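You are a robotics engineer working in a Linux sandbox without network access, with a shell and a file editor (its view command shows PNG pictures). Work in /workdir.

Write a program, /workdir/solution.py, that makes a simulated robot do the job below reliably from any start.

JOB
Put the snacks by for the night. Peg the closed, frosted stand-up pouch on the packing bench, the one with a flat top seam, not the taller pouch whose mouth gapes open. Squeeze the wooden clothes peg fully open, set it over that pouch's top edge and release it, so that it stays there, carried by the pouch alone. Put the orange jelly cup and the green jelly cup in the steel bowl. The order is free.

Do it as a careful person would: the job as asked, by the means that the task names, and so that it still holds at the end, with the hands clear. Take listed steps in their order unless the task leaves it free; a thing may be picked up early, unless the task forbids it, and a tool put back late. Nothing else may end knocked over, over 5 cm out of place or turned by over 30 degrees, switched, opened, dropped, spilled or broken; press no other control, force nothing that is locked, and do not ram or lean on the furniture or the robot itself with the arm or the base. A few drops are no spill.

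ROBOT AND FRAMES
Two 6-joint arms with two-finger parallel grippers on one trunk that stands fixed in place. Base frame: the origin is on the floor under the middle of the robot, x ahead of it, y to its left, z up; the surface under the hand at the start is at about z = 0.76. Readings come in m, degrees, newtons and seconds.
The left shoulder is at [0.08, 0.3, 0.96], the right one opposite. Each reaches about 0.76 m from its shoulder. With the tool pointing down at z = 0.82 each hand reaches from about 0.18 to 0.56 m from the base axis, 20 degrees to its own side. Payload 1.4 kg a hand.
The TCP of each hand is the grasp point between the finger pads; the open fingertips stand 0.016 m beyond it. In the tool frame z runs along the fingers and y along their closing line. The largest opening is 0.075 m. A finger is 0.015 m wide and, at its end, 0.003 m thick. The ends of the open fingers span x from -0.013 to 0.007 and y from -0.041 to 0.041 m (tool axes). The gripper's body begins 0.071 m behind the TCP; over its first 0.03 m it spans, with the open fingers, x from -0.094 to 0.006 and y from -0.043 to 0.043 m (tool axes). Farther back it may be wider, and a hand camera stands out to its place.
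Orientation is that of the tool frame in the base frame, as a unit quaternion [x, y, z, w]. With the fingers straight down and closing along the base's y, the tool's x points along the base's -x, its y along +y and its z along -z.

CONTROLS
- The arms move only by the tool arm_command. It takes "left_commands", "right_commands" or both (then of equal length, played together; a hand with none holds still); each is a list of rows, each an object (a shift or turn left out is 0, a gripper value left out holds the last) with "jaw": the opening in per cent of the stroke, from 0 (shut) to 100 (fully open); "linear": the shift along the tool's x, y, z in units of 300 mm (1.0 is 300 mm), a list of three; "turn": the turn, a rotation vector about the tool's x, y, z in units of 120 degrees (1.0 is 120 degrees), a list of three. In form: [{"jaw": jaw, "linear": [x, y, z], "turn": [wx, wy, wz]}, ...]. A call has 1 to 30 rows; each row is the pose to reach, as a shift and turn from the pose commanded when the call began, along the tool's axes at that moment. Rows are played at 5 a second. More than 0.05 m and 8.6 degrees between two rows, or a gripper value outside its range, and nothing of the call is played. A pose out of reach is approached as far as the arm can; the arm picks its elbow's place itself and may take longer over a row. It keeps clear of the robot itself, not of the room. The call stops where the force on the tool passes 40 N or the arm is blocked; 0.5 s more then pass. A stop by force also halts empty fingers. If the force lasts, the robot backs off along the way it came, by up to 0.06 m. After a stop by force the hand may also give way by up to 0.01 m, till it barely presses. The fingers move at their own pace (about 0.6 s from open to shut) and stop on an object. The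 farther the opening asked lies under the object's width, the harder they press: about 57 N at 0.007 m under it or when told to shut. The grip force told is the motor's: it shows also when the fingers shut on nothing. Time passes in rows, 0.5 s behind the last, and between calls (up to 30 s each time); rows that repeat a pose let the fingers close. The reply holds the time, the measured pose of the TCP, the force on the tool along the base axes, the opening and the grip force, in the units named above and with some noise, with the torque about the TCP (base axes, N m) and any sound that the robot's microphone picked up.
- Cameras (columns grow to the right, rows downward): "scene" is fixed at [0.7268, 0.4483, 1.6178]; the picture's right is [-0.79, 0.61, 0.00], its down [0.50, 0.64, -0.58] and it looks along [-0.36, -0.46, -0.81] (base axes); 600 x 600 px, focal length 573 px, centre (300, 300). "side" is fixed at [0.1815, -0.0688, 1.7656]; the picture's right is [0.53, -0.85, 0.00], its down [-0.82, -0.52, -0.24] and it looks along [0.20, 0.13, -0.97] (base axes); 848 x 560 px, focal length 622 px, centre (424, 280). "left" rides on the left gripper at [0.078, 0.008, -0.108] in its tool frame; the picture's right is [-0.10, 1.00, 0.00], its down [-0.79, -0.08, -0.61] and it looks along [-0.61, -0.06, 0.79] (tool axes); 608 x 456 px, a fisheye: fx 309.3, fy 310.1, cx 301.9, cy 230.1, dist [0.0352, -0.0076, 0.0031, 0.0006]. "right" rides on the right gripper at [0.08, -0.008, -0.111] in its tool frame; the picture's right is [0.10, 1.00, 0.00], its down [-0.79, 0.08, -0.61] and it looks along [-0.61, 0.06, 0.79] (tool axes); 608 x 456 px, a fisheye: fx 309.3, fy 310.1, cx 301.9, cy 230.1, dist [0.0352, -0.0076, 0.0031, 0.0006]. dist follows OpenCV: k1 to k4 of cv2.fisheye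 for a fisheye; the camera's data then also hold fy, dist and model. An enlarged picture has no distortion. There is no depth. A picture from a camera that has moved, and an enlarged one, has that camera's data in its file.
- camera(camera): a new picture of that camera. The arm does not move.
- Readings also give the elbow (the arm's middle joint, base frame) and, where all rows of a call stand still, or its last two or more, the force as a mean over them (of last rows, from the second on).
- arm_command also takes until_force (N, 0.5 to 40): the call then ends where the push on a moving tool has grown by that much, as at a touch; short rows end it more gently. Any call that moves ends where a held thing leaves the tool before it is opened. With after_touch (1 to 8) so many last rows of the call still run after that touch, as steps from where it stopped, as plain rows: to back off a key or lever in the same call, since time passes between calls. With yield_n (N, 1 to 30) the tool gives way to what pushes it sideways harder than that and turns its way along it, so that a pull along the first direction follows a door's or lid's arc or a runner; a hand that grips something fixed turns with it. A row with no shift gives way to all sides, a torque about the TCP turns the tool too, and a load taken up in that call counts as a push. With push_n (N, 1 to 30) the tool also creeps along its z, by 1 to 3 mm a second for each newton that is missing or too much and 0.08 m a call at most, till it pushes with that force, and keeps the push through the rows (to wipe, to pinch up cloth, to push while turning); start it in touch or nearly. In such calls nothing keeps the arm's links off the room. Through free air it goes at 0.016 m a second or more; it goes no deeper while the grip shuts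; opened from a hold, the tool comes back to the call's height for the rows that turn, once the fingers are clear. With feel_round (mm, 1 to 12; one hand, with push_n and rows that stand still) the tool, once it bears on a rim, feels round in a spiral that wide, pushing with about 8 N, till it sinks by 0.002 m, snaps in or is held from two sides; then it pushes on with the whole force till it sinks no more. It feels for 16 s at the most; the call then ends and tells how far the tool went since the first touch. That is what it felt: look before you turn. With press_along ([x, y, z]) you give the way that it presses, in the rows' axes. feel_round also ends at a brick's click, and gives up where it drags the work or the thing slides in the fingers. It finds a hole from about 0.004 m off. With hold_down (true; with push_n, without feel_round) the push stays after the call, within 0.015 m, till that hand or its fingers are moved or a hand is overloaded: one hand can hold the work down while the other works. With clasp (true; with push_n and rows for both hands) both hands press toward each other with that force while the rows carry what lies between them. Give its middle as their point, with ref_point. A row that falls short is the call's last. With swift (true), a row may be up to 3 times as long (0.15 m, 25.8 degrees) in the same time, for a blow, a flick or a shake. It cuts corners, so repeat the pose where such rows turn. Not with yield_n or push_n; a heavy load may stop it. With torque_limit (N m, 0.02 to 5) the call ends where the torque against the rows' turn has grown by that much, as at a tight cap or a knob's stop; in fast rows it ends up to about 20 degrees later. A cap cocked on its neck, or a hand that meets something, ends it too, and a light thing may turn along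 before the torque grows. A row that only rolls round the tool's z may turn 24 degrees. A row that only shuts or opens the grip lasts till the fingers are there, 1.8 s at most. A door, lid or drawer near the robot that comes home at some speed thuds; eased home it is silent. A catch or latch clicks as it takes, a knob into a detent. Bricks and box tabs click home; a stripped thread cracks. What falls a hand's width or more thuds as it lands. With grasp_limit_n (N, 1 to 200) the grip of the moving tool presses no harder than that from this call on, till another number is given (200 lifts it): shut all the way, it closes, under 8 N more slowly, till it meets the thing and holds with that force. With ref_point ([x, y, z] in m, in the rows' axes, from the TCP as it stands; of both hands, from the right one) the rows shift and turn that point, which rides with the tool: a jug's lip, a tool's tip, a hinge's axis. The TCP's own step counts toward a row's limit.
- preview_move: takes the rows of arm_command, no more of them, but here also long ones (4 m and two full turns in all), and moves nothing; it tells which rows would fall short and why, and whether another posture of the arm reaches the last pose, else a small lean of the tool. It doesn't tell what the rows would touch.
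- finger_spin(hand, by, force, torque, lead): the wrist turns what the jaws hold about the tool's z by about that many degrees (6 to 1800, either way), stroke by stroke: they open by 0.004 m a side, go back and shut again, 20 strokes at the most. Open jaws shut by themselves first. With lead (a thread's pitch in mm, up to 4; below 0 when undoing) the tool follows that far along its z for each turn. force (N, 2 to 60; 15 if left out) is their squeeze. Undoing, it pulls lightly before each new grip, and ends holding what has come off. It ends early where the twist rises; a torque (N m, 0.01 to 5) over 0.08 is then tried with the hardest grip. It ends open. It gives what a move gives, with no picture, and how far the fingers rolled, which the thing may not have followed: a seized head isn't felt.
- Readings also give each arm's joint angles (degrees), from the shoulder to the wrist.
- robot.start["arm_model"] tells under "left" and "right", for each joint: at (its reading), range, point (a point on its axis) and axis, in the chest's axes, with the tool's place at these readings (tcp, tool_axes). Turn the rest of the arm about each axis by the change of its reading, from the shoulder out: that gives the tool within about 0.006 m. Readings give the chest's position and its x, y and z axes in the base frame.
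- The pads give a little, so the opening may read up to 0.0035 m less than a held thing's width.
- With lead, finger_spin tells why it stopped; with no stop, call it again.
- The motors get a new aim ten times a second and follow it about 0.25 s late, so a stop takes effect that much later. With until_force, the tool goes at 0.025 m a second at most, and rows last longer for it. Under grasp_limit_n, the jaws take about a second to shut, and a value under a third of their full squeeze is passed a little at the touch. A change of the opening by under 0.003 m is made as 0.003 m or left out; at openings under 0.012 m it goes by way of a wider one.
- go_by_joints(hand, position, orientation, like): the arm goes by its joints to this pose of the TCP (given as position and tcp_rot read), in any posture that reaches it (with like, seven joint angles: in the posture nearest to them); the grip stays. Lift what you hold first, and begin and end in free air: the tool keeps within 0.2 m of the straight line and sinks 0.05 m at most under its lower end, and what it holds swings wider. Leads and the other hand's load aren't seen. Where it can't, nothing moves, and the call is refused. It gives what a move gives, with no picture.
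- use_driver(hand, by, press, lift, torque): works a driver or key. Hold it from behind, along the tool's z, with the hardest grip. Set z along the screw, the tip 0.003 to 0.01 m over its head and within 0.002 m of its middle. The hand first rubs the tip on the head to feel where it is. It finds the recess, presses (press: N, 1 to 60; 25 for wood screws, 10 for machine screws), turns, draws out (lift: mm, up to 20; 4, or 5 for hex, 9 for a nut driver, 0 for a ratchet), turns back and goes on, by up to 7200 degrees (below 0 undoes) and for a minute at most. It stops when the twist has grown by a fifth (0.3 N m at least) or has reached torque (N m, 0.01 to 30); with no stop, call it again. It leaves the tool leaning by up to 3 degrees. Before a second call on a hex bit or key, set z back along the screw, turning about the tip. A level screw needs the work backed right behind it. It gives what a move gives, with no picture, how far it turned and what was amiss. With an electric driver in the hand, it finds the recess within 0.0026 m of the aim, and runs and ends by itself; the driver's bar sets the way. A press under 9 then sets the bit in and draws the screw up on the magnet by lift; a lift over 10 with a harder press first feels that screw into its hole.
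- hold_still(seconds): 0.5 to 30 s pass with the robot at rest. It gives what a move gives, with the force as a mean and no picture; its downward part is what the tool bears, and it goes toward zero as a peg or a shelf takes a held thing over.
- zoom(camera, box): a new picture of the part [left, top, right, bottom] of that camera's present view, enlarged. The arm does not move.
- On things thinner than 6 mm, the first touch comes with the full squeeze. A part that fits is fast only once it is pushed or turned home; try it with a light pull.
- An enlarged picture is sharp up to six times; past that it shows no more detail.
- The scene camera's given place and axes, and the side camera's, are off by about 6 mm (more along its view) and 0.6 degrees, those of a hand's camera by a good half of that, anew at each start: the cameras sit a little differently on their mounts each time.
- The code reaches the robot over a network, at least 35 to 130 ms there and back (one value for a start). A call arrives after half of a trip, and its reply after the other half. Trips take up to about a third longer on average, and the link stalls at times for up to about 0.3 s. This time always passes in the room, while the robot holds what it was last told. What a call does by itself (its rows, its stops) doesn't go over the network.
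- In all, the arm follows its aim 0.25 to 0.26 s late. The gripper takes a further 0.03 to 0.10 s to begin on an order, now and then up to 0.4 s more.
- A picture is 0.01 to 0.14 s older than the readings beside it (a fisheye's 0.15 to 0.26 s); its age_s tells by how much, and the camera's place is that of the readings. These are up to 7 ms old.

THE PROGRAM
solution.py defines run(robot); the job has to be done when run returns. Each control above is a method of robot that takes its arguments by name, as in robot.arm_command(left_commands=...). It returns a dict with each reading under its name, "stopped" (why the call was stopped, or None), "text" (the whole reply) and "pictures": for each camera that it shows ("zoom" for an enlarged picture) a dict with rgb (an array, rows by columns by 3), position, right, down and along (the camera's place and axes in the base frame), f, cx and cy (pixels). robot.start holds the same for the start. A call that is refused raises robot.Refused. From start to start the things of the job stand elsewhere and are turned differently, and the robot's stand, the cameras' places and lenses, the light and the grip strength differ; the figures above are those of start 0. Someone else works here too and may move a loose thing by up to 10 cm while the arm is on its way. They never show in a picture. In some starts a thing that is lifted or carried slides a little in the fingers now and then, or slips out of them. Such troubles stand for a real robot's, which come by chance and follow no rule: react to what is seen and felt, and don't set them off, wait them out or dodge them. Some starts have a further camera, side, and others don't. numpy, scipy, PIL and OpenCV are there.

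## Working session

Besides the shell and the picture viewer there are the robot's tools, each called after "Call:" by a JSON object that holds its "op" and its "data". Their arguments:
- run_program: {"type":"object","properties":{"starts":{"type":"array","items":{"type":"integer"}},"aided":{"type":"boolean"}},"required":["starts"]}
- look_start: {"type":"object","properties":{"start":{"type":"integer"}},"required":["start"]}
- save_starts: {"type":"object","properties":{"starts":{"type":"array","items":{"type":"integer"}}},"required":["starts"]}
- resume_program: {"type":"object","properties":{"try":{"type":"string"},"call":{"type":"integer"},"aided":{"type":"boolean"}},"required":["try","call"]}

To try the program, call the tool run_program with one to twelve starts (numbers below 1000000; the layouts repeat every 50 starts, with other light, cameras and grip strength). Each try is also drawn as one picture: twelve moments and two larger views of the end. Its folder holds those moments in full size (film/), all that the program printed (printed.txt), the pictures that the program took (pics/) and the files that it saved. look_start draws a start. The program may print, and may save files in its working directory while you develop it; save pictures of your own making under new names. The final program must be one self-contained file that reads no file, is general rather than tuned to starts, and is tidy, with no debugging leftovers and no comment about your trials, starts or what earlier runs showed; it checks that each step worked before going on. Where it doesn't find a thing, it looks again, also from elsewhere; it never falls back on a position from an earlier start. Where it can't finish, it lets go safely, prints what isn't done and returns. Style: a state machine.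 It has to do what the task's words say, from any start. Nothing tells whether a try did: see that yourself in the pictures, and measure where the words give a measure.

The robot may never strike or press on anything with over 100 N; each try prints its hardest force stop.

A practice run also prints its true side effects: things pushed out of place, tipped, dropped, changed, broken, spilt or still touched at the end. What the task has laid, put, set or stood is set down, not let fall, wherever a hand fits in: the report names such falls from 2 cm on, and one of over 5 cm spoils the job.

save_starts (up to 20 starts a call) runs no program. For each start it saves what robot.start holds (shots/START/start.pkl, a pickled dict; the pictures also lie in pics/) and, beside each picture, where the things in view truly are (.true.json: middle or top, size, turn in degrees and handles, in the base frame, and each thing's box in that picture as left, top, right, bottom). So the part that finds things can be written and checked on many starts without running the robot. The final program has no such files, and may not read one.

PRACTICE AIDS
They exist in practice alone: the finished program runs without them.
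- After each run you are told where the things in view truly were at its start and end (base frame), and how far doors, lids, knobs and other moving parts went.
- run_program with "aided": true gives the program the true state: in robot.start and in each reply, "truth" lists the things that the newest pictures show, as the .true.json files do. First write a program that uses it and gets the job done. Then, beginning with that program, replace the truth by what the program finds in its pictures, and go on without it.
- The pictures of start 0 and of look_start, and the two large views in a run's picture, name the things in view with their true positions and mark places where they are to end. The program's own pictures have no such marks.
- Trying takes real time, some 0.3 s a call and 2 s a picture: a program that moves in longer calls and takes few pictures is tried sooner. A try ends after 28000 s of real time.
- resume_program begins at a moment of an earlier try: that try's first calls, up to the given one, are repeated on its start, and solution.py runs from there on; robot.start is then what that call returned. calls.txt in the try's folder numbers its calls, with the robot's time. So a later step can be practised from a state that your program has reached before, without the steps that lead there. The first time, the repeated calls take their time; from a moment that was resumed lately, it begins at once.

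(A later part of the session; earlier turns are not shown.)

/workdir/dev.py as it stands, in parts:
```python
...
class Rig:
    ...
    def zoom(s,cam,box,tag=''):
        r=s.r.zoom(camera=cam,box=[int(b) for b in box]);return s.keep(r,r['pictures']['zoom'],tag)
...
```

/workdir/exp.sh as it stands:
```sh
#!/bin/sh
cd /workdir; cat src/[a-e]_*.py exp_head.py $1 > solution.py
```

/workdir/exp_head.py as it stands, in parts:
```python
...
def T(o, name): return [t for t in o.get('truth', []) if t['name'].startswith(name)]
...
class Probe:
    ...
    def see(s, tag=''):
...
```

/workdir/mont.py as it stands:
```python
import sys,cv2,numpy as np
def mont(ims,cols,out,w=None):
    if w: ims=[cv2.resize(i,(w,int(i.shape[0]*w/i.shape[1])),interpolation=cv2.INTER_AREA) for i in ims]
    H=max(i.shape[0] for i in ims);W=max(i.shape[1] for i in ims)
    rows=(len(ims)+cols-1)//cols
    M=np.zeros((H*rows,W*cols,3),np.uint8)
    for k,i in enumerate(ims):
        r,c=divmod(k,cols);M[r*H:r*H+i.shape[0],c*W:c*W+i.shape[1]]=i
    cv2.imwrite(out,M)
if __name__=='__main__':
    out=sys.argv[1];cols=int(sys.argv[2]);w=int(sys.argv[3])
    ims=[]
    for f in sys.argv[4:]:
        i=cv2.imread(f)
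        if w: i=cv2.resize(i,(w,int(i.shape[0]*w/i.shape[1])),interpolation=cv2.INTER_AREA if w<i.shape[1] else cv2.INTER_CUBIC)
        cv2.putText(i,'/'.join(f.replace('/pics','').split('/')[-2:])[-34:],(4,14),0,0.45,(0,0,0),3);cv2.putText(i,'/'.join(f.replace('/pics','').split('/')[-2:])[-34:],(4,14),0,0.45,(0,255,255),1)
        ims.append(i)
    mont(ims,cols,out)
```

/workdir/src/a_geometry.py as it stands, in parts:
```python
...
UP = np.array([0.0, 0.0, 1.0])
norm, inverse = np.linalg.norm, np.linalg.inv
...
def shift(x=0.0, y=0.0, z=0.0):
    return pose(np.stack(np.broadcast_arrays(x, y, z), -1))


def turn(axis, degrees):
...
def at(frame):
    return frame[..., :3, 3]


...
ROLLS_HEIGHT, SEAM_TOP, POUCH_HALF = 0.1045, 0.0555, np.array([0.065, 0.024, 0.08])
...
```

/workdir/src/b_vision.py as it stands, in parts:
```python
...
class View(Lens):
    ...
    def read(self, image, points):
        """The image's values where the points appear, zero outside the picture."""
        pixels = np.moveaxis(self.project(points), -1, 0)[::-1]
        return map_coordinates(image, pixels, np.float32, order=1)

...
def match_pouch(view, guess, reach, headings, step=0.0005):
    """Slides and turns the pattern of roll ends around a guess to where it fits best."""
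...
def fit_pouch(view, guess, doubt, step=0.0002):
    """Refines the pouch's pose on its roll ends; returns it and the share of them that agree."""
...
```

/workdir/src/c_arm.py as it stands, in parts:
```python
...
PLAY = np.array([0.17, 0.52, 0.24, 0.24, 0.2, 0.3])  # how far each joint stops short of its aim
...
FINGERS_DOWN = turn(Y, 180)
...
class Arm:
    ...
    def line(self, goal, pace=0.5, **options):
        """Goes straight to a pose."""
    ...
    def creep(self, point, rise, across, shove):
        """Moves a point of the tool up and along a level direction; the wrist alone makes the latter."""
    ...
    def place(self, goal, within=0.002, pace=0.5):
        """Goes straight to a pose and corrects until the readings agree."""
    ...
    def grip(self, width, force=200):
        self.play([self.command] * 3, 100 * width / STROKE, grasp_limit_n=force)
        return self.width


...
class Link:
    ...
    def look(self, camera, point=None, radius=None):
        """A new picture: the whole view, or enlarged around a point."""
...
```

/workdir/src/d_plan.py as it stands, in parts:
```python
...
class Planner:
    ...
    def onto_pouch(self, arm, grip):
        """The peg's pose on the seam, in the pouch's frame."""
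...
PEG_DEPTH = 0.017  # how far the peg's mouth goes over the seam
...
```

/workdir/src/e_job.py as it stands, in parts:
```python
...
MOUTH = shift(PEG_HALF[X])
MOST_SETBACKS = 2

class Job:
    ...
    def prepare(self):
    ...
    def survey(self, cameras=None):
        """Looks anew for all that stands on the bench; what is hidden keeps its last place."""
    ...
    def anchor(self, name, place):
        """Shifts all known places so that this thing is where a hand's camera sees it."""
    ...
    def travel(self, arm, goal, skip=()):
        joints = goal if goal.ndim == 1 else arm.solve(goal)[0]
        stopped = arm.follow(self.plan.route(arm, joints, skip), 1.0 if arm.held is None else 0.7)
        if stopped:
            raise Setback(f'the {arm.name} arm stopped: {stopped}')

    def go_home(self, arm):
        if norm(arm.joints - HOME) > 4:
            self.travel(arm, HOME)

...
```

View /workdir/v/a.png

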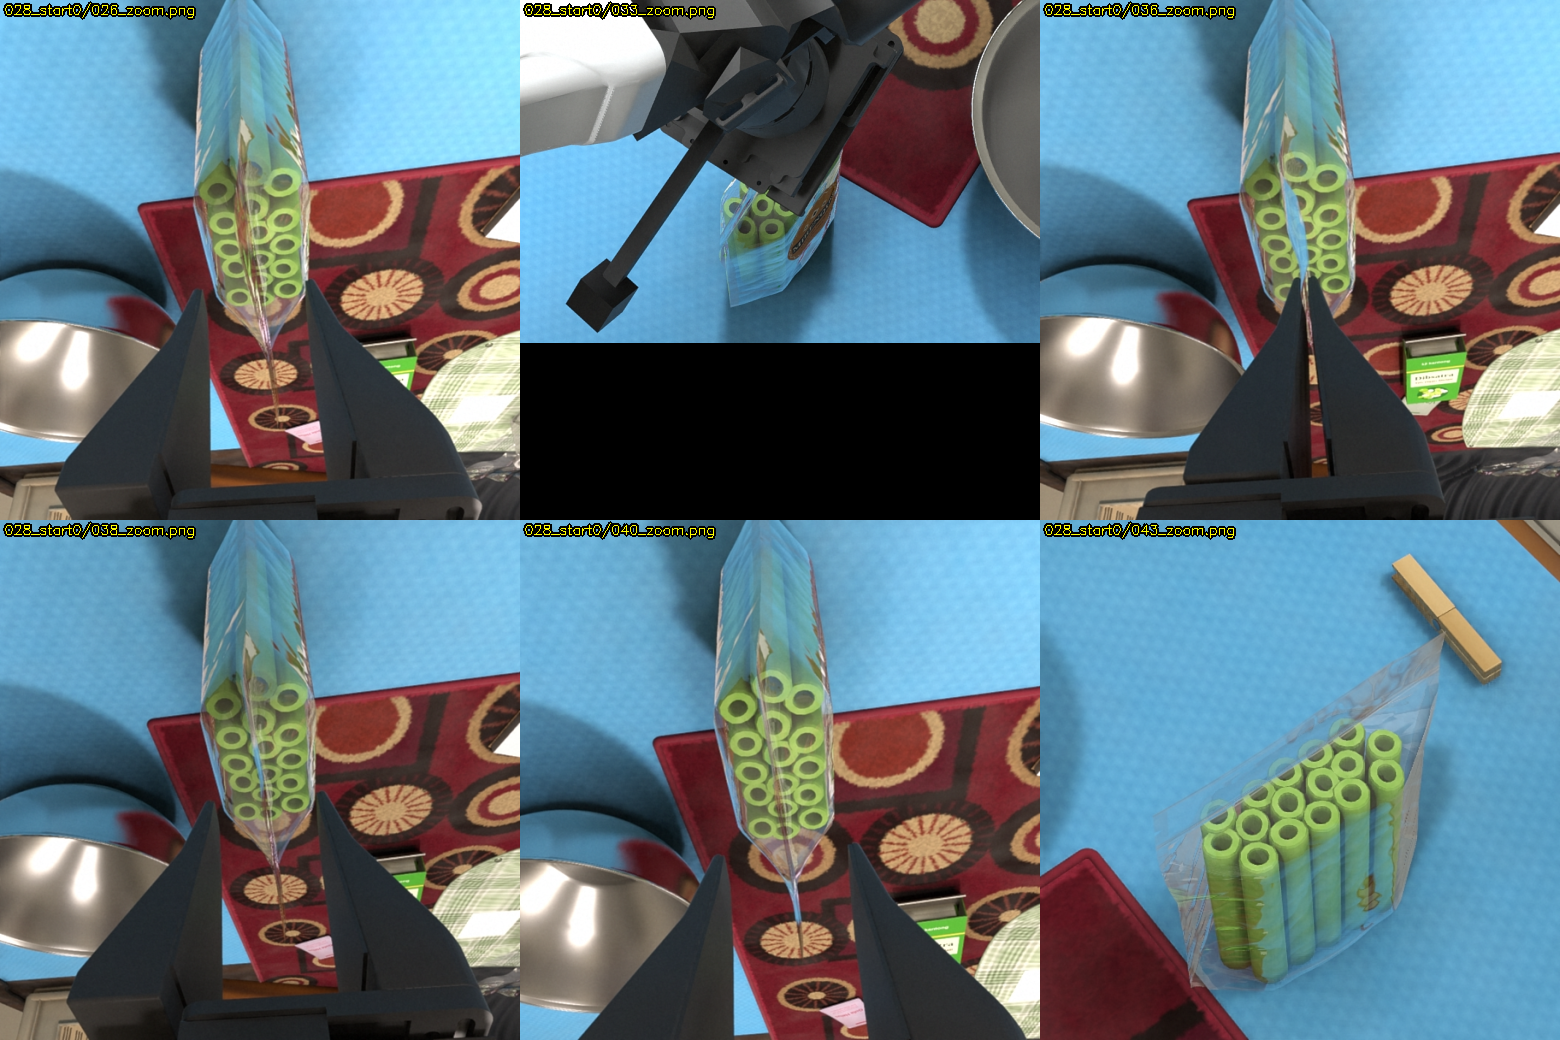

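```bash
cd /workdir && cat > e11.py <<'EOF'
import pickle, json
class Spy(Fake):
    def __init__(s, r): s.r = r; s.Refused = r.Refused; s.start = r.start
def show(j, tag):
    o = j.robot.last
    print(tag, [t.get('corners') for t in T(o, 'green wafer')])
class J(Job):
    def set_peg(self):
        arm = self.arm
        self.survey()
        merit, seat = self.plan.onto_pouch(arm, arm.held.grip)
        tool = self.places['pouch'] @ seat @ inverse(arm.held.grip)
        self.travel(arm, shift(z=PEG_DEPTH + 0.02) @ tool)
        view = self.link.look(arm.name, (at(self.places['pouch']) + at(arm.tool @ arm.held.grip)) / 2, 0.075)
        pouch = match_pouch(view, self.places['pouch'], 0.03, range(-8, 9, 2))
        pouch, quality = fit_pouch(view, pouch, (0.005, 0.005, 0.008, 3, 3, 3))
        arm.place(shift(z=PEG_DEPTH + 0.008) @ pouch @ seat @ inverse(arm.held.grip), 0.001)
        pickle.dump(dict(pouch=pouch, grip=arm.held.grip, offsets=self.link.offsets, gains=self.link.gains, seat=seat, arm=arm.name), open('state.pkl', 'wb'))
        print(quality, seat * 1000)
def run(robot):
    j = J(Spy(robot)); j.todo = ['peg']; j.prepare(); j.survey()
    arm = j.arms['left']; plan = j.plan
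    hold = shift(-0.01, 0, SEAM_TOP + 0.006) @ FINGERS_DOWN @ turn(Y, -20)
    arm.grip(0.025)
    j.travel(arm, j.places['pouch'] @ hold @ shift(z=-0.04))
    for i in range(5):
        view = j.link.look(arm.name, at(j.places['pouch']) + 0.02 * UP, 0.085)
        pouch, q = fit_pouch(view, match_pouch(view, j.places['pouch'], 0.03, range(-8, 9, 2)), (0.005, 0.005, 0.008, 3, 3, 3))
        now = at(inverse(pouch) @ arm.tool)
        j.anchor('pouch', pouch); print(q, pouch[2, :3] * 57.3, now * 1000)
        if abs(now[1]) < 0.0006 and i > 1: break
        if i < 2: arm.line(pouch @ hold @ shift(z=-0.015 * (i == 0)), 0.3)
        else: arm.creep(np.eye(4), 0, pouch[:3, Y], -now[1])
    print(arm.grip(0, 20), j.link.readings['left_grasp_force'])
    j.link.look(arm.name, at(pouch) + 0.02 * UP, 0.085); show(j, 'pinched')
    arm.grip(0.025)
    arm.line(arm.tool @ shift(z=-0.04))
    j.link.look(arm.name, at(pouch) + 0.02 * UP, 0.085); show(j, 'away')
    j.go_home(arm)
    state = j.choose
    while state: state = state()
EOF
./exp.sh e11.py
```

```text
(no output)
```

Call:
{"op": "run_program", "data": {"starts": [0], "aided": true}}

```text
start 0: the program crashed; ended at 47 s after 39 calls; force stops 0; side effects: none; picture: runs/029_start0/film.png
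truly, at the start (base frame, m): clothes peg jaw middle [0.34, 0.041, 0.769], turned to -0.0 degrees (shut 0.0, open 12.0); clothes peg middle [0.34, 0.036, 0.763], turned 86.0 degrees; green wafer roll pouch middle [0.479, 0.111, 0.84], turned -2.0 degrees; jelly cup middle [0.464, 0.33, 0.771], turned -63.0 degrees; steel mixing bowl middle [0.628, -0.046, 0.805], turned 6.0 degrees; jelly cup middle [0.389, -0.115, 0.771], turned -42.0 degrees; sealer timer dial middle [0.561, -0.365, 0.791], turned to 0.0 degrees (shut 0.0, open 240.0); memo pad middle [0.579, 0.33, 0.764], turned -110.0 degrees; clear wrapper middle [0.621, 0.361, 0.76], its own corners [[0.588, 0.399, 0.76], [0.58, 0.33, 0.76], [0.655, 0.322, 0.76], [0.662, 0.391, 0.76]], 100% lying open; sealer arm middle [0.713, -0.37, 0.902], turned to -0.0 degrees (shut 0.0, open 20.0); heat sealer middle [0.73, -0.37, 0.809], turned -90.0 degrees; tea carton flap middle [0.727, 0.212, 0.768], turned to 52.0 degrees (shut 0.0, open 88.0); foil tea packet middle [0.795, 0.217, 0.77], turned 94.0 degrees; tea carton middle [0.793, 0.217, 0.772], turned 94.0 degrees
truly, at the end (base frame, m): clothes peg jaw middle [0.36, 0.129, 0.769], turned to -0.0 degrees (shut 0.0, open 12.0); clothes peg middle [0.36, 0.124, 0.763], turned 84.0 degrees; green wafer roll pouch middle [0.479, 0.111, 0.839]; jelly cup middle [0.464, 0.33, 0.771], turned -63.0 degrees; steel mixing bowl middle [0.628, -0.046, 0.805], turned 6.0 degrees; jelly cup middle [0.389, -0.115, 0.771], turned -42.0 degrees; memo pad middle [0.579, 0.33, 0.764], turned -110.0 degrees; clear wrapper middle [0.621, 0.361, 0.76], its own corners [[0.588, 0.399, 0.76], [0.58, 0.33, 0.76], [0.655, 0.322, 0.76], [0.662, 0.391, 0.76]], 100% lying open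; tea carton flap middle [0.727, 0.212, 0.768], turned to 52.0 degrees (shut 0.0, open 88.0)
truly, parts that move: clothes peg jaw turns from 0 (shut) to 12 (open) degrees: -0 at the start, -0 to -0 on the way, -0 at the end; sealer timer dial turns from 0 (shut) to 240 (open) degrees: 0 at the start, 0 to 0 on the way, 0 at the end; sealer arm turns from 0 (shut) to 20 (open) degrees: -0 at the start, -0 to -0 on the way, -0 at the end; tea carton flap turns from 0 (shut) to 88 (open) degrees: 52 at the start, 52 to 52 on the way, 52 at the end
0.9375 [-0.4 -0.4 57.3] [-30.4   0.9  99. ]
1.0 [-0.7 -0.6 57.3] [-15.3  -2.5  76.6]
0.9375 [-1.1 -0.8 57.3] [-8.8 -0.4 61.5]
0.0018 23.7
pinched [[[0.544, 0.112, 0.919], [0.415, 0.115, 0.885], [0.415, 0.111, 0.897], [0.544, 0.108, 0.885]]]
away [[[0.544, 0.113, 0.919], [0.414, 0.115, 0.885], [0.414, 0.109, 0.919], [0.544, 0.107, 0.885]]]
Traceback (most recent call last):
  File "solution.py", line 1340, in run
    while state: state = state()
                         ~~~~~^^
  File "solution.py", line 977, in take
    seen = self.track(arm, name)
  File "solution.py", line 1201, in track
    raise Setback(f'the {name} is not where it was')
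<run_path>.Setback: the peg is not where it was
```

```bash
cd /workdir && sed -i 's/^MOST_SETBACKS = 2/MOST_SETBACKS = 4/' src/e_job.py && python3 - <<'EOF'
s=open('e11.py').read()
s=s.replace("""    state = j.choose
    while state: state = state()
""","""    j.prepare = j.choose; j.run()
""")
open('e11.py','w').write(s)
EOF
./exp.sh e11.py
```

```text
(no output)
```

Call:
{"op": "run_program", "data": {"starts": [0], "aided": true}}

```text
start 0: the program ran to its end; ended at 126 s after 93 calls; force stops 0; side effects: peg is still touched; peg jaw is still touched; picture: runs/030_start0/film.png
truly, at the start (base frame, m): clothes peg jaw middle [0.34, 0.041, 0.769], turned to -0.0 degrees (shut 0.0, open 12.0); clothes peg middle [0.34, 0.036, 0.763], turned 86.0 degrees; green wafer roll pouch middle [0.479, 0.111, 0.84], turned -2.0 degrees; jelly cup middle [0.464, 0.33, 0.771], turned -63.0 degrees; steel mixing bowl middle [0.628, -0.046, 0.805], turned 6.0 degrees; jelly cup middle [0.389, -0.115, 0.771], turned -42.0 degrees; sealer timer dial middle [0.561, -0.365, 0.791], turned to 0.0 degrees (shut 0.0, open 240.0); memo pad middle [0.579, 0.33, 0.764], turned -110.0 degrees; clear wrapper middle [0.621, 0.361, 0.76], its own corners [[0.588, 0.399, 0.76], [0.58, 0.33, 0.76], [0.655, 0.322, 0.76], [0.662, 0.391, 0.76]], 100% lying open; sealer arm middle [0.713, -0.37, 0.902], turned to -0.0 degrees (shut 0.0, open 20.0); heat sealer middle [0.73, -0.37, 0.809], turned -90.0 degrees; tea carton flap middle [0.727, 0.212, 0.768], turned to 52.0 degrees (shut 0.0, open 88.0); foil tea packet middle [0.795, 0.217, 0.77], turned 94.0 degrees; tea carton middle [0.793, 0.217, 0.772], turned 94.0 degrees
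truly, at the end (base frame, m): clothes peg jaw middle [0.468, 0.116, 0.958], turned to 12.0 degrees (shut 0.0, open 12.0); clothes peg middle [0.468, 0.109, 0.963], turned -122.0 degrees; green wafer roll pouch middle [0.479, 0.111, 0.839]; jelly cup middle [0.464, 0.33, 0.771], turned -63.0 degrees; steel mixing bowl middle [0.628, -0.046, 0.805], turned 6.0 degrees; jelly cup middle [0.389, -0.115, 0.771], turned -42.0 degrees; memo pad middle [0.579, 0.33, 0.764], turned -110.0 degrees; sealer timer dial middle [0.561, -0.365, 0.791], turned to 0.0 degrees (shut 0.0, open 240.0); tea carton flap middle [0.727, 0.212, 0.768], turned to 52.0 degrees (shut 0.0, open 88.0); clear wrapper middle [0.621, 0.361, 0.76], its own corners [[0.588, 0.399, 0.76], [0.58, 0.33, 0.76], [0.655, 0.322, 0.76], [0.662, 0.391, 0.76]], 100% lying open; sealer arm middle [0.713, -0.37, 0.902], turned to -0.0 degrees (shut 0.0, open 20.0); foil tea packet middle [0.795, 0.217, 0.77], turned 94.0 degrees; tea carton middle [0.793, 0.217, 0.772], turned 94.0 degrees
truly, parts that move: clothes peg jaw turns from 0 (shut) to 12 (open) degrees: -0 at the start, -0 to 12 on the way, 12 at the end; sealer timer dial turns from 0 (shut) to 240 (open) degrees: 0 at the start, 0 to 0 on the way, 0 at the end; sealer arm turns from 0 (shut) to 20 (open) degrees: -0 at the start, -0 to -0 on the way, -0 at the end; tea carton flap turns from 0 (shut) to 88 (open) degrees: 52 at the start, 52 to 52 on the way, 52 at the end
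1.0 [-0.6 -0.5 57.3] [-32.6   1.2  98.1]
1.0 [-0.5 -0.5 57.3] [-14.2  -2.   78.3]
0.875 [-1.1 -0.3 57.3] [-8.6 -1.6 59. ]
0.8125 [-0.3 -0.2 57.3] [-9.5  1.2 58.9]
0.8125 [-0.4 -0.5 57.3] [-9.4  0.1 58.5]
0.0018 23.5
pinched [[[0.545, 0.109, 0.919], [0.416, 0.114, 0.874], [0.415, 0.11, 0.898], [0.544, 0.105, 0.885]]]
away [[[0.544, 0.113, 0.919], [0.414, 0.115, 0.885], [0.414, 0.11, 0.919], [0.544, 0.107, 0.885]]]
SOUND
1.0 [[    0.  -1000.      0.    -10. ]
 [    0.      0.   1000.     -0. ]
 [-1000.      0.      0.     74.5]
 [    0.      0.      0.   1000. ]]
not done: peg
```

```bash
cd /workdir && cat > e12.py <<'EOF'
def run(robot):
    P = Probe(robot, '030_start0'); arm = P.arm
    arm.lead = PLAY * [0, 1, -1, 1, 0, 0] * 0
    def step(dz, dy):
        arm.creep(P.grip @ MOUTH, dz, P.pouch[:3, Y], dy)
        return P.see(f'dz {dz*1000:.1f} dy {dy*1000:.1f} F{P.L.readings["left_contact_force"][2]}')
    p = P.see('start')
    for dz in (-0.004, -0.006, -0.006, -0.005, -0.005, -0.004, -0.003, -0.003, -0.003, -0.003):
        p = step(dz, - p[1] if abs(p[1]) > 0.0008 and p[2] > 0.001 else 0)
EOF
./exp.sh e12.py
```

```text
(no output)
```

Call:
{"op": "resume_program", "data": {"try": "030_start0", "call": 93, "aided": true}}

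```text
start 0: the program ran to its end; ended at 146 s after 25 calls; force stops 0; side effects: peg is still touched; peg jaw is still touched; picture: runs/031_start0/film.png
truly, at the start (base frame, m): clothes peg jaw middle [0.34, 0.041, 0.769], turned to -0.0 degrees (shut 0.0, open 12.0); clothes peg middle [0.34, 0.036, 0.763], turned 86.0 degrees; green wafer roll pouch middle [0.479, 0.111, 0.84], turned -2.0 degrees; jelly cup middle [0.464, 0.33, 0.771], turned -63.0 degrees; steel mixing bowl middle [0.628, -0.046, 0.805], turned 6.0 degrees; jelly cup middle [0.389, -0.115, 0.771], turned -42.0 degrees; sealer timer dial middle [0.561, -0.365, 0.791], turned to 0.0 degrees (shut 0.0, open 240.0); memo pad middle [0.579, 0.33, 0.764], turned -110.0 degrees; clear wrapper middle [0.621, 0.361, 0.76], its own corners [[0.588, 0.399, 0.76], [0.58, 0.33, 0.76], [0.655, 0.322, 0.76], [0.662, 0.391, 0.76]], 100% lying open; sealer arm middle [0.713, -0.37, 0.902], turned to -0.0 degrees (shut 0.0, open 20.0); heat sealer middle [0.73, -0.37, 0.809], turned -90.0 degrees; tea carton flap middle [0.727, 0.212, 0.768], turned to 52.0 degrees (shut 0.0, open 88.0); foil tea packet middle [0.795, 0.217, 0.77], turned 94.0 degrees; tea carton middle [0.793, 0.217, 0.772], turned 94.0 degrees
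truly, at the end (base frame, m): clothes peg jaw middle [0.469, 0.114, 0.923], turned to 12.0 degrees (shut 0.0, open 12.0); clothes peg middle [0.469, 0.107, 0.928], turned -113.0 degrees; green wafer roll pouch middle [0.479, 0.112, 0.837]; jelly cup middle [0.464, 0.33, 0.771], turned -63.0 degrees; steel mixing bowl middle [0.628, -0.046, 0.805], turned 6.0 degrees; jelly cup middle [0.389, -0.115, 0.771], turned -42.0 degrees; memo pad middle [0.579, 0.33, 0.764], turned -110.0 degrees; tea carton flap middle [0.727, 0.212, 0.768], turned to 52.0 degrees (shut 0.0, open 88.0); sealer timer dial middle [0.561, -0.365, 0.791], turned to 0.0 degrees (shut 0.0, open 240.0); clear wrapper middle [0.621, 0.361, 0.76], its own corners [[0.588, 0.399, 0.76], [0.58, 0.33, 0.76], [0.655, 0.322, 0.76], [0.662, 0.391, 0.76]], 100% lying open; sealer arm middle [0.713, -0.37, 0.902], turned to -0.0 degrees (shut 0.0, open 20.0); foil tea packet middle [0.795, 0.217, 0.77], turned 94.0 degrees; tea carton middle [0.793, 0.217, 0.772], turned 94.0 degrees
truly, parts that move: clothes peg jaw turns from 0 (shut) to 12 (open) degrees: -0 at the start, -0 to 12 on the way, 12 at the end; sealer timer dial turns from 0 (shut) to 240 (open) degrees: 0 at the start, 0 to 0 on the way, 0 at the end; sealer arm turns from 0 (shut) to 20 (open) degrees: -0 at the start, -0 to -0 on the way, -0 at the end; tea carton flap turns from 0 (shut) to 88 (open) degrees: 52 at the start, 52 to 52 on the way, 52 at the end
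start [-11.4   1.    6.3] 0.75 0.69 0.0085 [[468, 112, 962], [479, 111, 839]] [None, 96] [12.0] 26.0
dz -4.0 dy -1.0 F3.5 [-11.3   0.    5.6] 0.81 0.71 0.0085 [[468, 111, 962], [479, 111, 839]] [None, 96] [12.0] 25.9
dz -6.0 dy 0.0 F2.0 [-11.1  -0.1   0.1] 0.88 0.71 0.0085 [[468, 111, 957], [479, 111, 839]] [None, 96] [12.0] 27.0
dz -6.0 dy 0.0 F1.7 [-10.2   4.3  -8.1] 0.88 0.74 0.0085 [[468, 111, 949], [479, 109, 839]] [None, 96] [12.0] 26.2
dz -5.0 dy 0.0 F2.0 [-10.7   4.4 -10.7] 0.88 0.73 0.0085 [[468, 111, 944], [479, 109, 839]] [None, 96] [12.0] 26.1
dz -5.0 dy 0.0 F2.0 [-10.8   1.4 -16.5] 0.88 0.78 0.0085 [[468, 111, 939], [479, 110, 838]] [None, 96] [12.0] 26.0
dz -4.0 dy 0.0 F-0.7 [ -9.9   1.  -19.9] 0.62 0.79 0.0085 [[468, 110, 935], [479, 110, 838]] [None, 97] [12.0] 26.1
dz -3.0 dy 0.0 F1.5 [ -9.7  -0.3 -20.6] 0.69 0.82 0.0085 [[469, 110, 935], [479, 109, 838]] [None, 97] [12.0] 26.2
dz -3.0 dy 0.0 F2.5 [ -8.5  -1.1 -24.9] 0.75 0.82 0.0085 [[468, 110, 932], [479, 110, 838]] [None, 97] [12.0] 26.0
dz -3.0 dy 0.0 F3.4 [ -7.5  -4.1 -26.5] 0.88 0.76 0.0085 [[469, 110, 930], [479, 111, 837]] [None, 97] [12.0] 26.3
dz -3.0 dy 0.0 F2.8 [ -8.1  -4.5 -27.6] 0.88 0.81 0.0085 [[469, 110, 928], [479, 111, 837]] [None, 97] [12.0] 26.0
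```

```bash
cd /workdir && ls runs/031_start0/pics/*.png | wc -l; python3 mont.py v/a.png 4 440 $(ls runs/031_start0/pics/*zoom.png | tail -11 | sed -n '1p;3,6p;8p;10,11p'); ls runs/031_start0/film
```

```text
15
00_0s.png
01_12s.png
02_23s.png
03_39s.png
04_51s.png
05_73s.png
06_84s.png
07_95s.png
08_109s.png
09_123s.png
10_133s.png
11_146s.png
```

View /workdir/v/a.png

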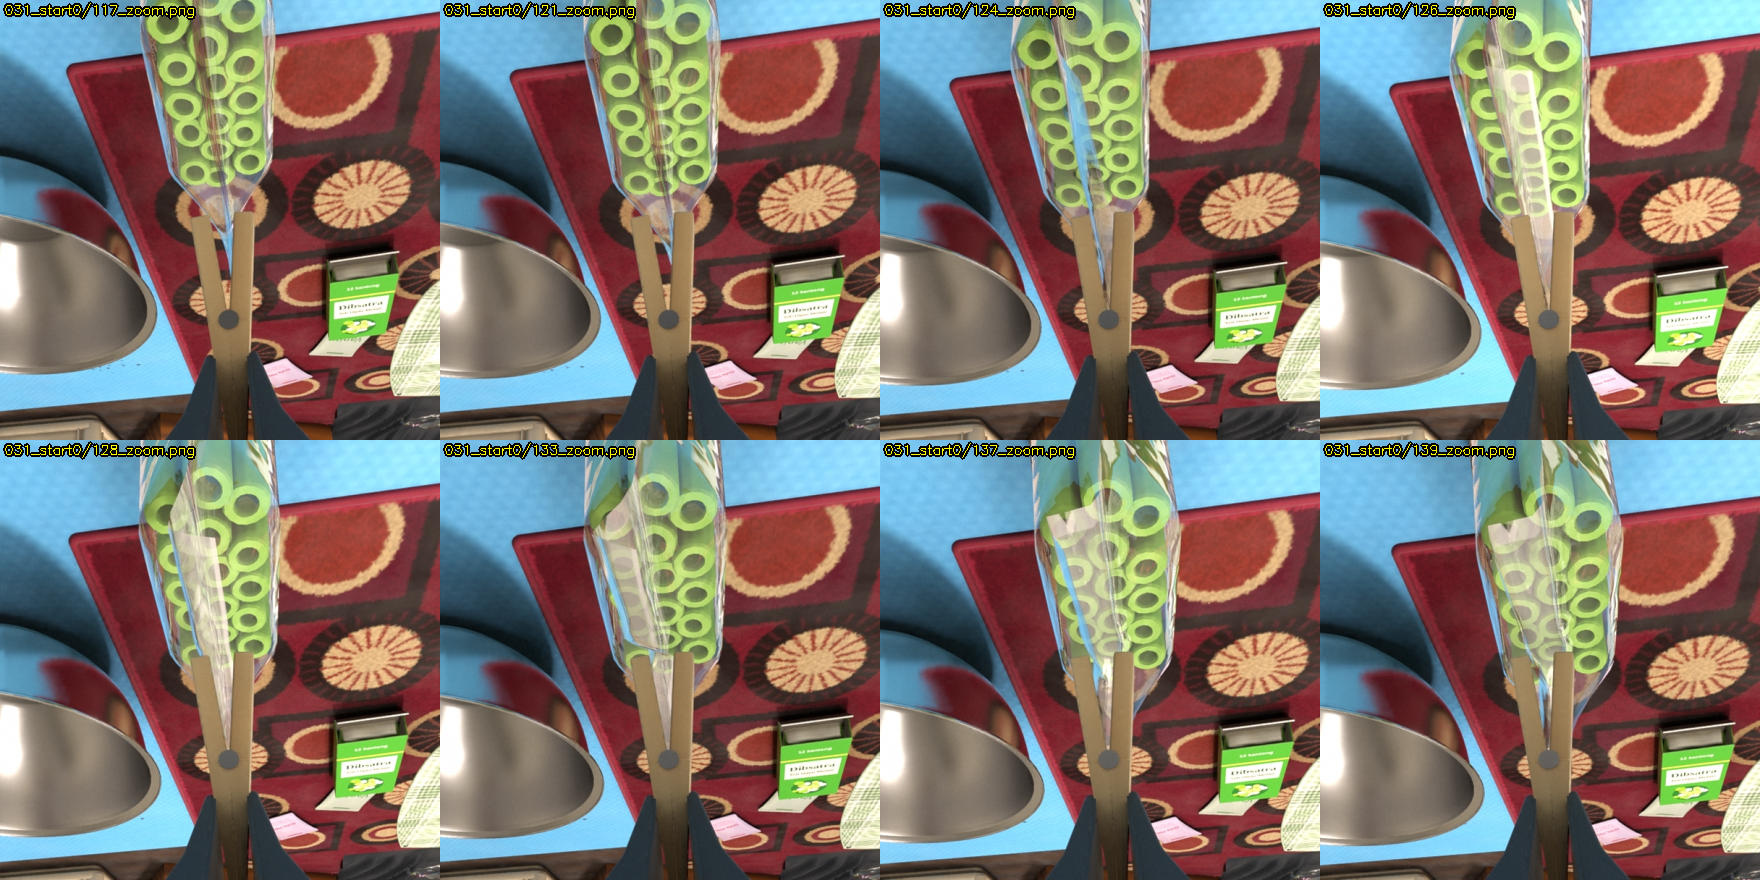

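```bash
cd /workdir && python3 - <<'EOF'
import cv2, numpy as np
ims=[cv2.imread(f'runs/031_start0/pics/{n}_zoom.png') for n in (117,121,124)]
print(ims[0].shape)
H=ims[0].shape[0]
out=np.hstack([cv2.resize(im[:int(H*.8),int(H*.3):int(H*.7)],None,fx=2,fy=2,interpolation=cv2.INTER_CUBIC) for im in ims])
cv2.imwrite('v/a.png',out)
EOF
```

```text
(608, 608, 3)
```

View /workdir/v/a.png

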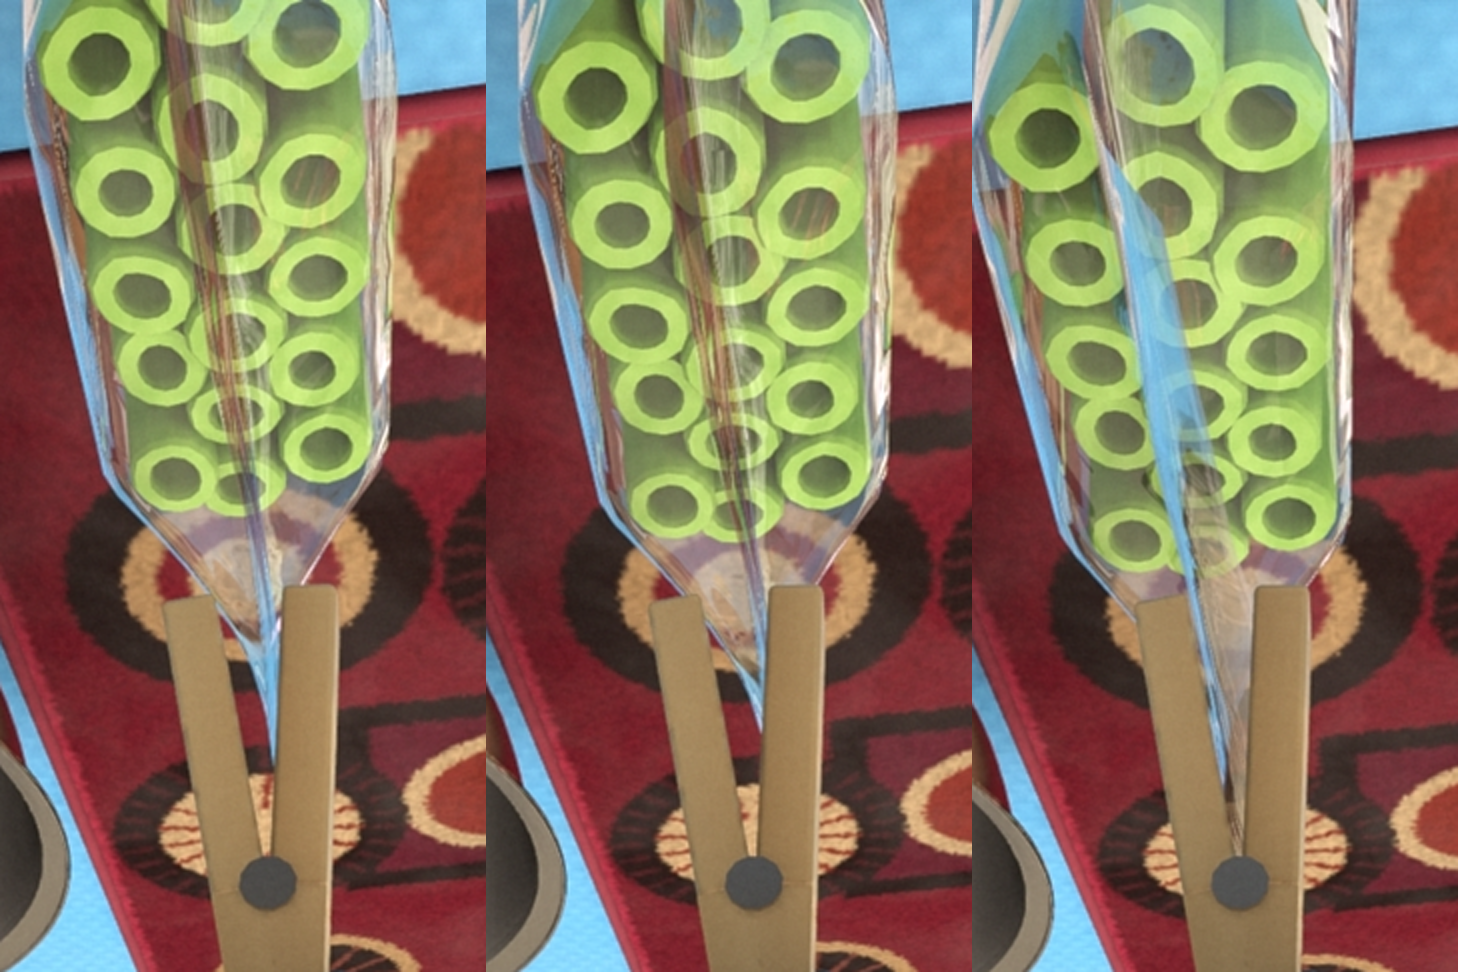

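```bash
cd /workdir && cat > e12.py <<'EOF'
def run(robot):
    P = Probe(robot, '030_start0'); arm = P.arm
    def step(dz, dy):
        arm.creep(P.grip @ MOUTH, dz, P.pouch[:3, Y], dy)
        return P.see(f'dz {dz*1000:.1f} dy {dy*1000:.1f} F{P.L.readings["left_contact_force"][2]}')
    p = P.see('start')
    for dz in (-0.003, -0.003, -0.003, -0.003, -0.004, -0.004, -0.004, -0.004, -0.004, -0.004):
        p = step(dz, 0.0011 - p[1] if abs(p[1] - 0.0011) > 0.0005 and p[2] > 0.001 else 0)
EOF
./exp.sh e12.py; cat > strip.py <<'EOF'
import cv2, numpy as np, sys, glob
fs=sorted(glob.glob(f'runs/{sys.argv[1]}/pics/*zoom.png'))
fs=fs[-int(sys.argv[2]):] if len(sys.argv)>2 else fs
ims=[]
for f in fs:
    im=cv2.imread(f); im=cv2.resize(im,(608,608)); im=np.ascontiguousarray(im[60:560,170:440]); cv2.putText(im,f.split('/')[-1][:3],(4,16),0,.5,(255,255,255),1); ims.append(im)
while len(ims)%6: ims.append(ims[0]*0)
cv2.imwrite('v/a.png',np.vstack([np.hstack(ims[i:i+6]) for i in range(0,len(ims),6)]))
EOF
```

```text
(no output)
```

Call:
{"op": "resume_program", "data": {"try": "030_start0", "call": 93, "aided": true}}

```text
start 0: the program ran to its end; ended at 145 s after 25 calls; force stops 0; side effects: peg is still touched; peg jaw is still touched; picture: runs/032_start0/film.png
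truly, at the start (base frame, m): clothes peg jaw middle [0.34, 0.041, 0.769], turned to -0.0 degrees (shut 0.0, open 12.0); clothes peg middle [0.34, 0.036, 0.763], turned 86.0 degrees; green wafer roll pouch middle [0.479, 0.111, 0.84], turned -2.0 degrees; jelly cup middle [0.464, 0.33, 0.771], turned -63.0 degrees; steel mixing bowl middle [0.628, -0.046, 0.805], turned 6.0 degrees; jelly cup middle [0.389, -0.115, 0.771], turned -42.0 degrees; sealer timer dial middle [0.561, -0.365, 0.791], turned to 0.0 degrees (shut 0.0, open 240.0); memo pad middle [0.579, 0.33, 0.764], turned -110.0 degrees; clear wrapper middle [0.621, 0.361, 0.76], its own corners [[0.588, 0.399, 0.76], [0.58, 0.33, 0.76], [0.655, 0.322, 0.76], [0.662, 0.391, 0.76]], 100% lying open; sealer arm middle [0.713, -0.37, 0.902], turned to -0.0 degrees (shut 0.0, open 20.0); heat sealer middle [0.73, -0.37, 0.809], turned -90.0 degrees; tea carton flap middle [0.727, 0.212, 0.768], turned to 52.0 degrees (shut 0.0, open 88.0); foil tea packet middle [0.795, 0.217, 0.77], turned 94.0 degrees; tea carton middle [0.793, 0.217, 0.772], turned 94.0 degrees
truly, at the end (base frame, m): clothes peg jaw middle [0.468, 0.116, 0.927], turned to 12.0 degrees (shut 0.0, open 12.0); clothes peg middle [0.468, 0.109, 0.932], turned -117.0 degrees; green wafer roll pouch middle [0.479, 0.111, 0.839]; jelly cup middle [0.464, 0.33, 0.771], turned -63.0 degrees; steel mixing bowl middle [0.628, -0.046, 0.805], turned 6.0 degrees; jelly cup middle [0.389, -0.115, 0.771], turned -42.0 degrees; memo pad middle [0.579, 0.33, 0.764], turned -110.0 degrees; sealer timer dial middle [0.561, -0.365, 0.791], turned to 0.0 degrees (shut 0.0, open 240.0); tea carton flap middle [0.727, 0.212, 0.768], turned to 52.0 degrees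 (shut 0.0, open 88.0); clear wrapper middle [0.621, 0.361, 0.76], its own corners [[0.588, 0.399, 0.76], [0.58, 0.33, 0.76], [0.655, 0.322, 0.76], [0.662, 0.391, 0.76]], 100% lying open; sealer arm middle [0.713, -0.37, 0.902], turned to -0.0 degrees (shut 0.0, open 20.0); foil tea packet middle [0.795, 0.217, 0.77], turned 94.0 degrees; tea carton middle [0.793, 0.217, 0.772], turned 94.0 degrees
truly, parts that move: clothes peg jaw turns from 0 (shut) to 12 (open) degrees: -0 at the start, -0 to 12 on the way, 12 at the end; sealer timer dial turns from 0 (shut) to 240 (open) degrees: 0 at the start, 0 to 0 on the way, 0 at the end; sealer arm turns from 0 (shut) to 20 (open) degrees: -0 at the start, -0 to -0 on the way, -0 at the end; tea carton flap turns from 0 (shut) to 88 (open) degrees: 52 at the start, 52 to 52 on the way, 52 at the end
start [-11.4   1.    6.3] 0.81 0.69 0.0085 [[468, 112, 962], [479, 111, 839]] [None, 96] [12.0] 26.0
dz -3.0 dy 0.0 F1.0 [-11.5   1.    6.1] 0.81 0.70 0.0085 [[468, 112, 962], [479, 111, 839]] [None, 96] [12.0] 26.1
dz -3.0 dy 0.0 F2.0 [-12.    1.2   3.5] 0.88 0.68 0.0085 [[468, 112, 959], [479, 111, 839]] [None, 96] [12.0] 26.5
dz -3.0 dy 0.0 F0.7 [-12.2   1.2  -0.5] 0.88 0.69 0.0085 [[467, 112, 956], [479, 111, 839]] [None, 96] [12.0] 26.3
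dz -3.0 dy 0.0 F0.1 [-12.    0.8  -3.4] 0.88 0.67 0.0085 [[468, 112, 952], [479, 111, 839]] [None, 96] [12.0] 26.4
dz -4.0 dy 0.0 F2.1 [-11.5   1.1  -8.1] 0.88 0.67 0.0085 [[467, 112, 948], [479, 111, 839]] [None, 96] [12.0] 25.9
dz -4.0 dy 0.0 F1.9 [-11.7   1.2 -12.7] 0.94 0.69 0.0085 [[467, 112, 944], [479, 111, 839]] [None, 96] [12.0] 26.0
dz -4.0 dy 0.0 F2.0 [-10.9   0.9 -15.4] 1.00 0.70 0.0085 [[468, 112, 941], [479, 111, 839]] [None, 96] [12.0] 26.5
dz -4.0 dy 0.0 F1.2 [-11.7   1.1 -18.4] 1.00 0.74 0.0085 [[467, 112, 937], [479, 111, 839]] [None, 96] [12.0] 26.2
dz -4.0 dy 0.0 F1.9 [ -9.8   0.6 -21.3] 0.88 0.74 0.0085 [[468, 112, 935], [479, 111, 839]] [None, 96] [12.0] 26.0
dz -4.0 dy 0.0 F0.7 [-10.7   0.6 -23.9] 0.88 0.76 0.0085 [[468, 112, 932], [479, 111, 839]] [None, 96] [12.0] 25.8
```

```bash
cd /workdir && python3 strip.py 032_start0
```

```text
(no output)
```

View /workdir/v/a.png

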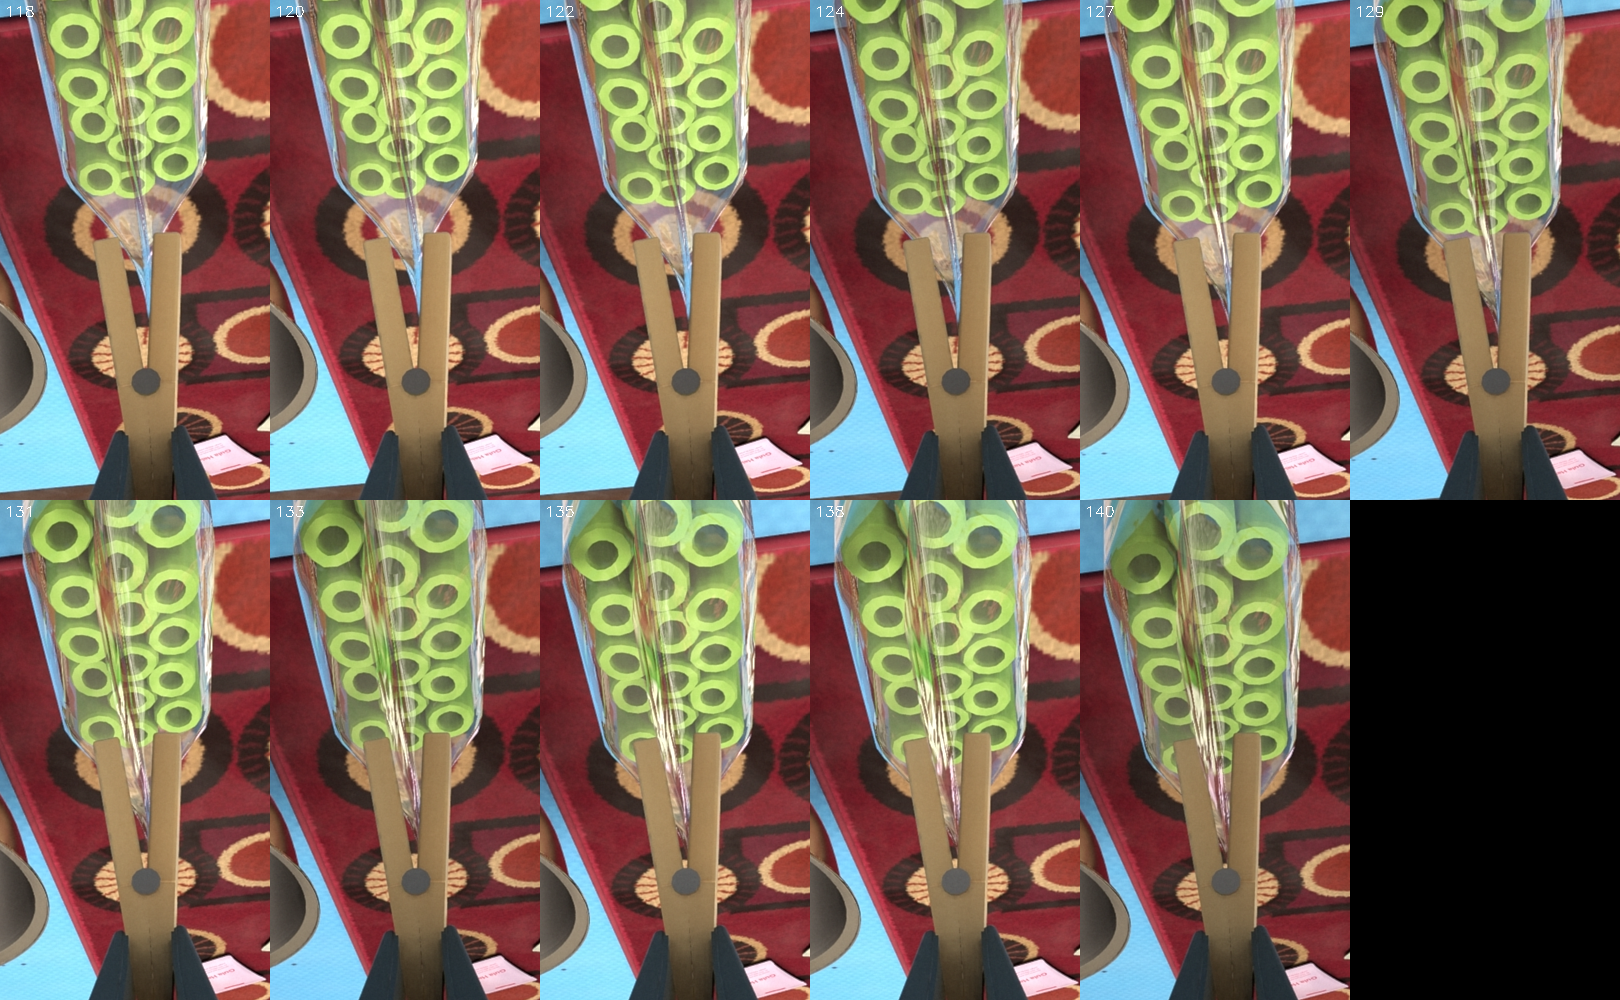

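```bash
cd /workdir && tail -3 runs/032_start0/calls.txt | cut -c1-150; cat > e13.py <<'EOF'
def tell(P, tag):
    o = P.robot.last
    print(tag, P.L.readings['time'], [(np.round(np.array(t.get('pivot', t['centre'])) * 1000).astype(int).tolist(), t.get('now'), t.get('tilt')) for t in T(o, 'clothes peg')])
def run(robot):
    P = Probe(robot, '030_start0'); arm = P.arm
    p = P.see('start'); spot = at(P.peg @ shift(0.02))
    arm.grip(0.03)
    P.L.look(arm.name, spot, 0.06); tell(P, 'open')
    arm.line(arm.tool @ shift(z=-0.03))
    P.L.look(arm.name, spot, 0.06); tell(P, 'away')
    for s in (5, 20, 30):
        P.L.readings = robot.hold_still(seconds=s)
        P.L.look(arm.name, spot, 0.06); tell(P, 'later')
EOF
./exp.sh e13.py
```

```text
116 143.2 s zoom
117 145.1 s arm_command
118 145.2 s zoom
```

Call:
{"op": "resume_program", "data": {"try": "032_start0", "call": 118, "aided": true}}

```text
start 0: the program ran to its end; ended at 207 s after 15 calls; force stops 0; side effects: none; picture: runs/033_start0/film.png
truly, at the start (base frame, m): clothes peg jaw middle [0.34, 0.041, 0.769], turned to -0.0 degrees (shut 0.0, open 12.0); clothes peg middle [0.34, 0.036, 0.763], turned 86.0 degrees; green wafer roll pouch middle [0.479, 0.111, 0.84], turned -2.0 degrees; jelly cup middle [0.464, 0.33, 0.771], turned -63.0 degrees; steel mixing bowl middle [0.628, -0.046, 0.805], turned 6.0 degrees; jelly cup middle [0.389, -0.115, 0.771], turned -42.0 degrees; sealer timer dial middle [0.561, -0.365, 0.791], turned to 0.0 degrees (shut 0.0, open 240.0); memo pad middle [0.579, 0.33, 0.764], turned -110.0 degrees; clear wrapper middle [0.621, 0.361, 0.76], its own corners [[0.588, 0.399, 0.76], [0.58, 0.33, 0.76], [0.655, 0.322, 0.76], [0.662, 0.391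, 0.76]], 100% lying open; sealer arm middle [0.713, -0.37, 0.902], turned to -0.0 degrees (shut 0.0, open 20.0); heat sealer middle [0.73, -0.37, 0.809], turned -90.0 degrees; tea carton flap middle [0.727, 0.212, 0.768], turned to 52.0 degrees (shut 0.0, open 88.0); foil tea packet middle [0.795, 0.217, 0.77], turned 94.0 degrees; tea carton middle [0.793, 0.217, 0.772], turned 94.0 degrees
truly, at the end (base frame, m): clothes peg jaw middle [0.472, 0.272, 0.763], turned to -0.0 degrees (shut 0.0, open 12.0); clothes peg middle [0.475, 0.276, 0.769], turned -124.0 degrees; green wafer roll pouch middle [0.479, 0.112, 0.839]; jelly cup middle [0.463, 0.332, 0.771], turned -63.0 degrees; steel mixing bowl middle [0.628, -0.046, 0.805], turned 6.0 degrees; jelly cup middle [0.389, -0.115, 0.771], turned -42.0 degrees; memo pad middle [0.579, 0.33, 0.764], turned -110.0 degrees; sealer timer dial middle [0.561, -0.365, 0.791], turned to 0.0 degrees (shut 0.0, open 240.0); tea carton flap middle [0.727, 0.212, 0.768], turned to 52.0 degrees (shut 0.0, open 88.0); clear wrapper middle [0.621, 0.361, 0.76], its own corners [[0.588, 0.399, 0.76], [0.58, 0.33, 0.76], [0.655, 0.322, 0.76], [0.662, 0.391, 0.76]], 100% lying open; sealer arm middle [0.713, -0.37, 0.902], turned to -0.0 degrees (shut 0.0, open 20.0); foil tea packet middle [0.795, 0.217, 0.77], turned 94.0 degrees; tea carton middle [0.793, 0.217, 0.772], turned 94.0 degrees
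truly, parts that move: clothes peg jaw turns from 0 (shut) to 12 (open) degrees: -0 at the start, -0 to 12 on the way, -0 at the end; sealer timer dial turns from 0 (shut) to 240 (open) degrees: 0 at the start, 0 to 0 on the way, 0 at the end; sealer arm turns from 0 (shut) to 20 (open) degrees: -0 at the start, -0 to -0 on the way, -0 at the end; tea carton flap turns from 0 (shut) to 88 (open) degrees: 52 at the start, 52 to 52 on the way, 52 at the end
start [-10.7   0.6 -23.8] 0.88 0.78 0.0085 [[468, 112, 932], [479, 111, 839]] [None, 96] [12.0] 26.8
SOUND
open 148.1 [([469, 122, 927], 10.4, None), ([469, 120, 928], None, 117)]
SOUND
away 149.6 [([476, 130, 921], 8.0, None), ([476, 128, 923], None, 130)]
later 155.3 [([475, 276, 766], -0.0, None), ([475, 276, 769], None, 180)]
later 176.0 [([475, 276, 766], -0.0, None), ([475, 276, 769], None, 180)]
later 206.7 [([475, 276, 766], -0.0, None), ([475, 276, 769], None, 180)]
```

```bash
cd /workdir && python3 strip.py 033_start0
```

```text
(no output)
```

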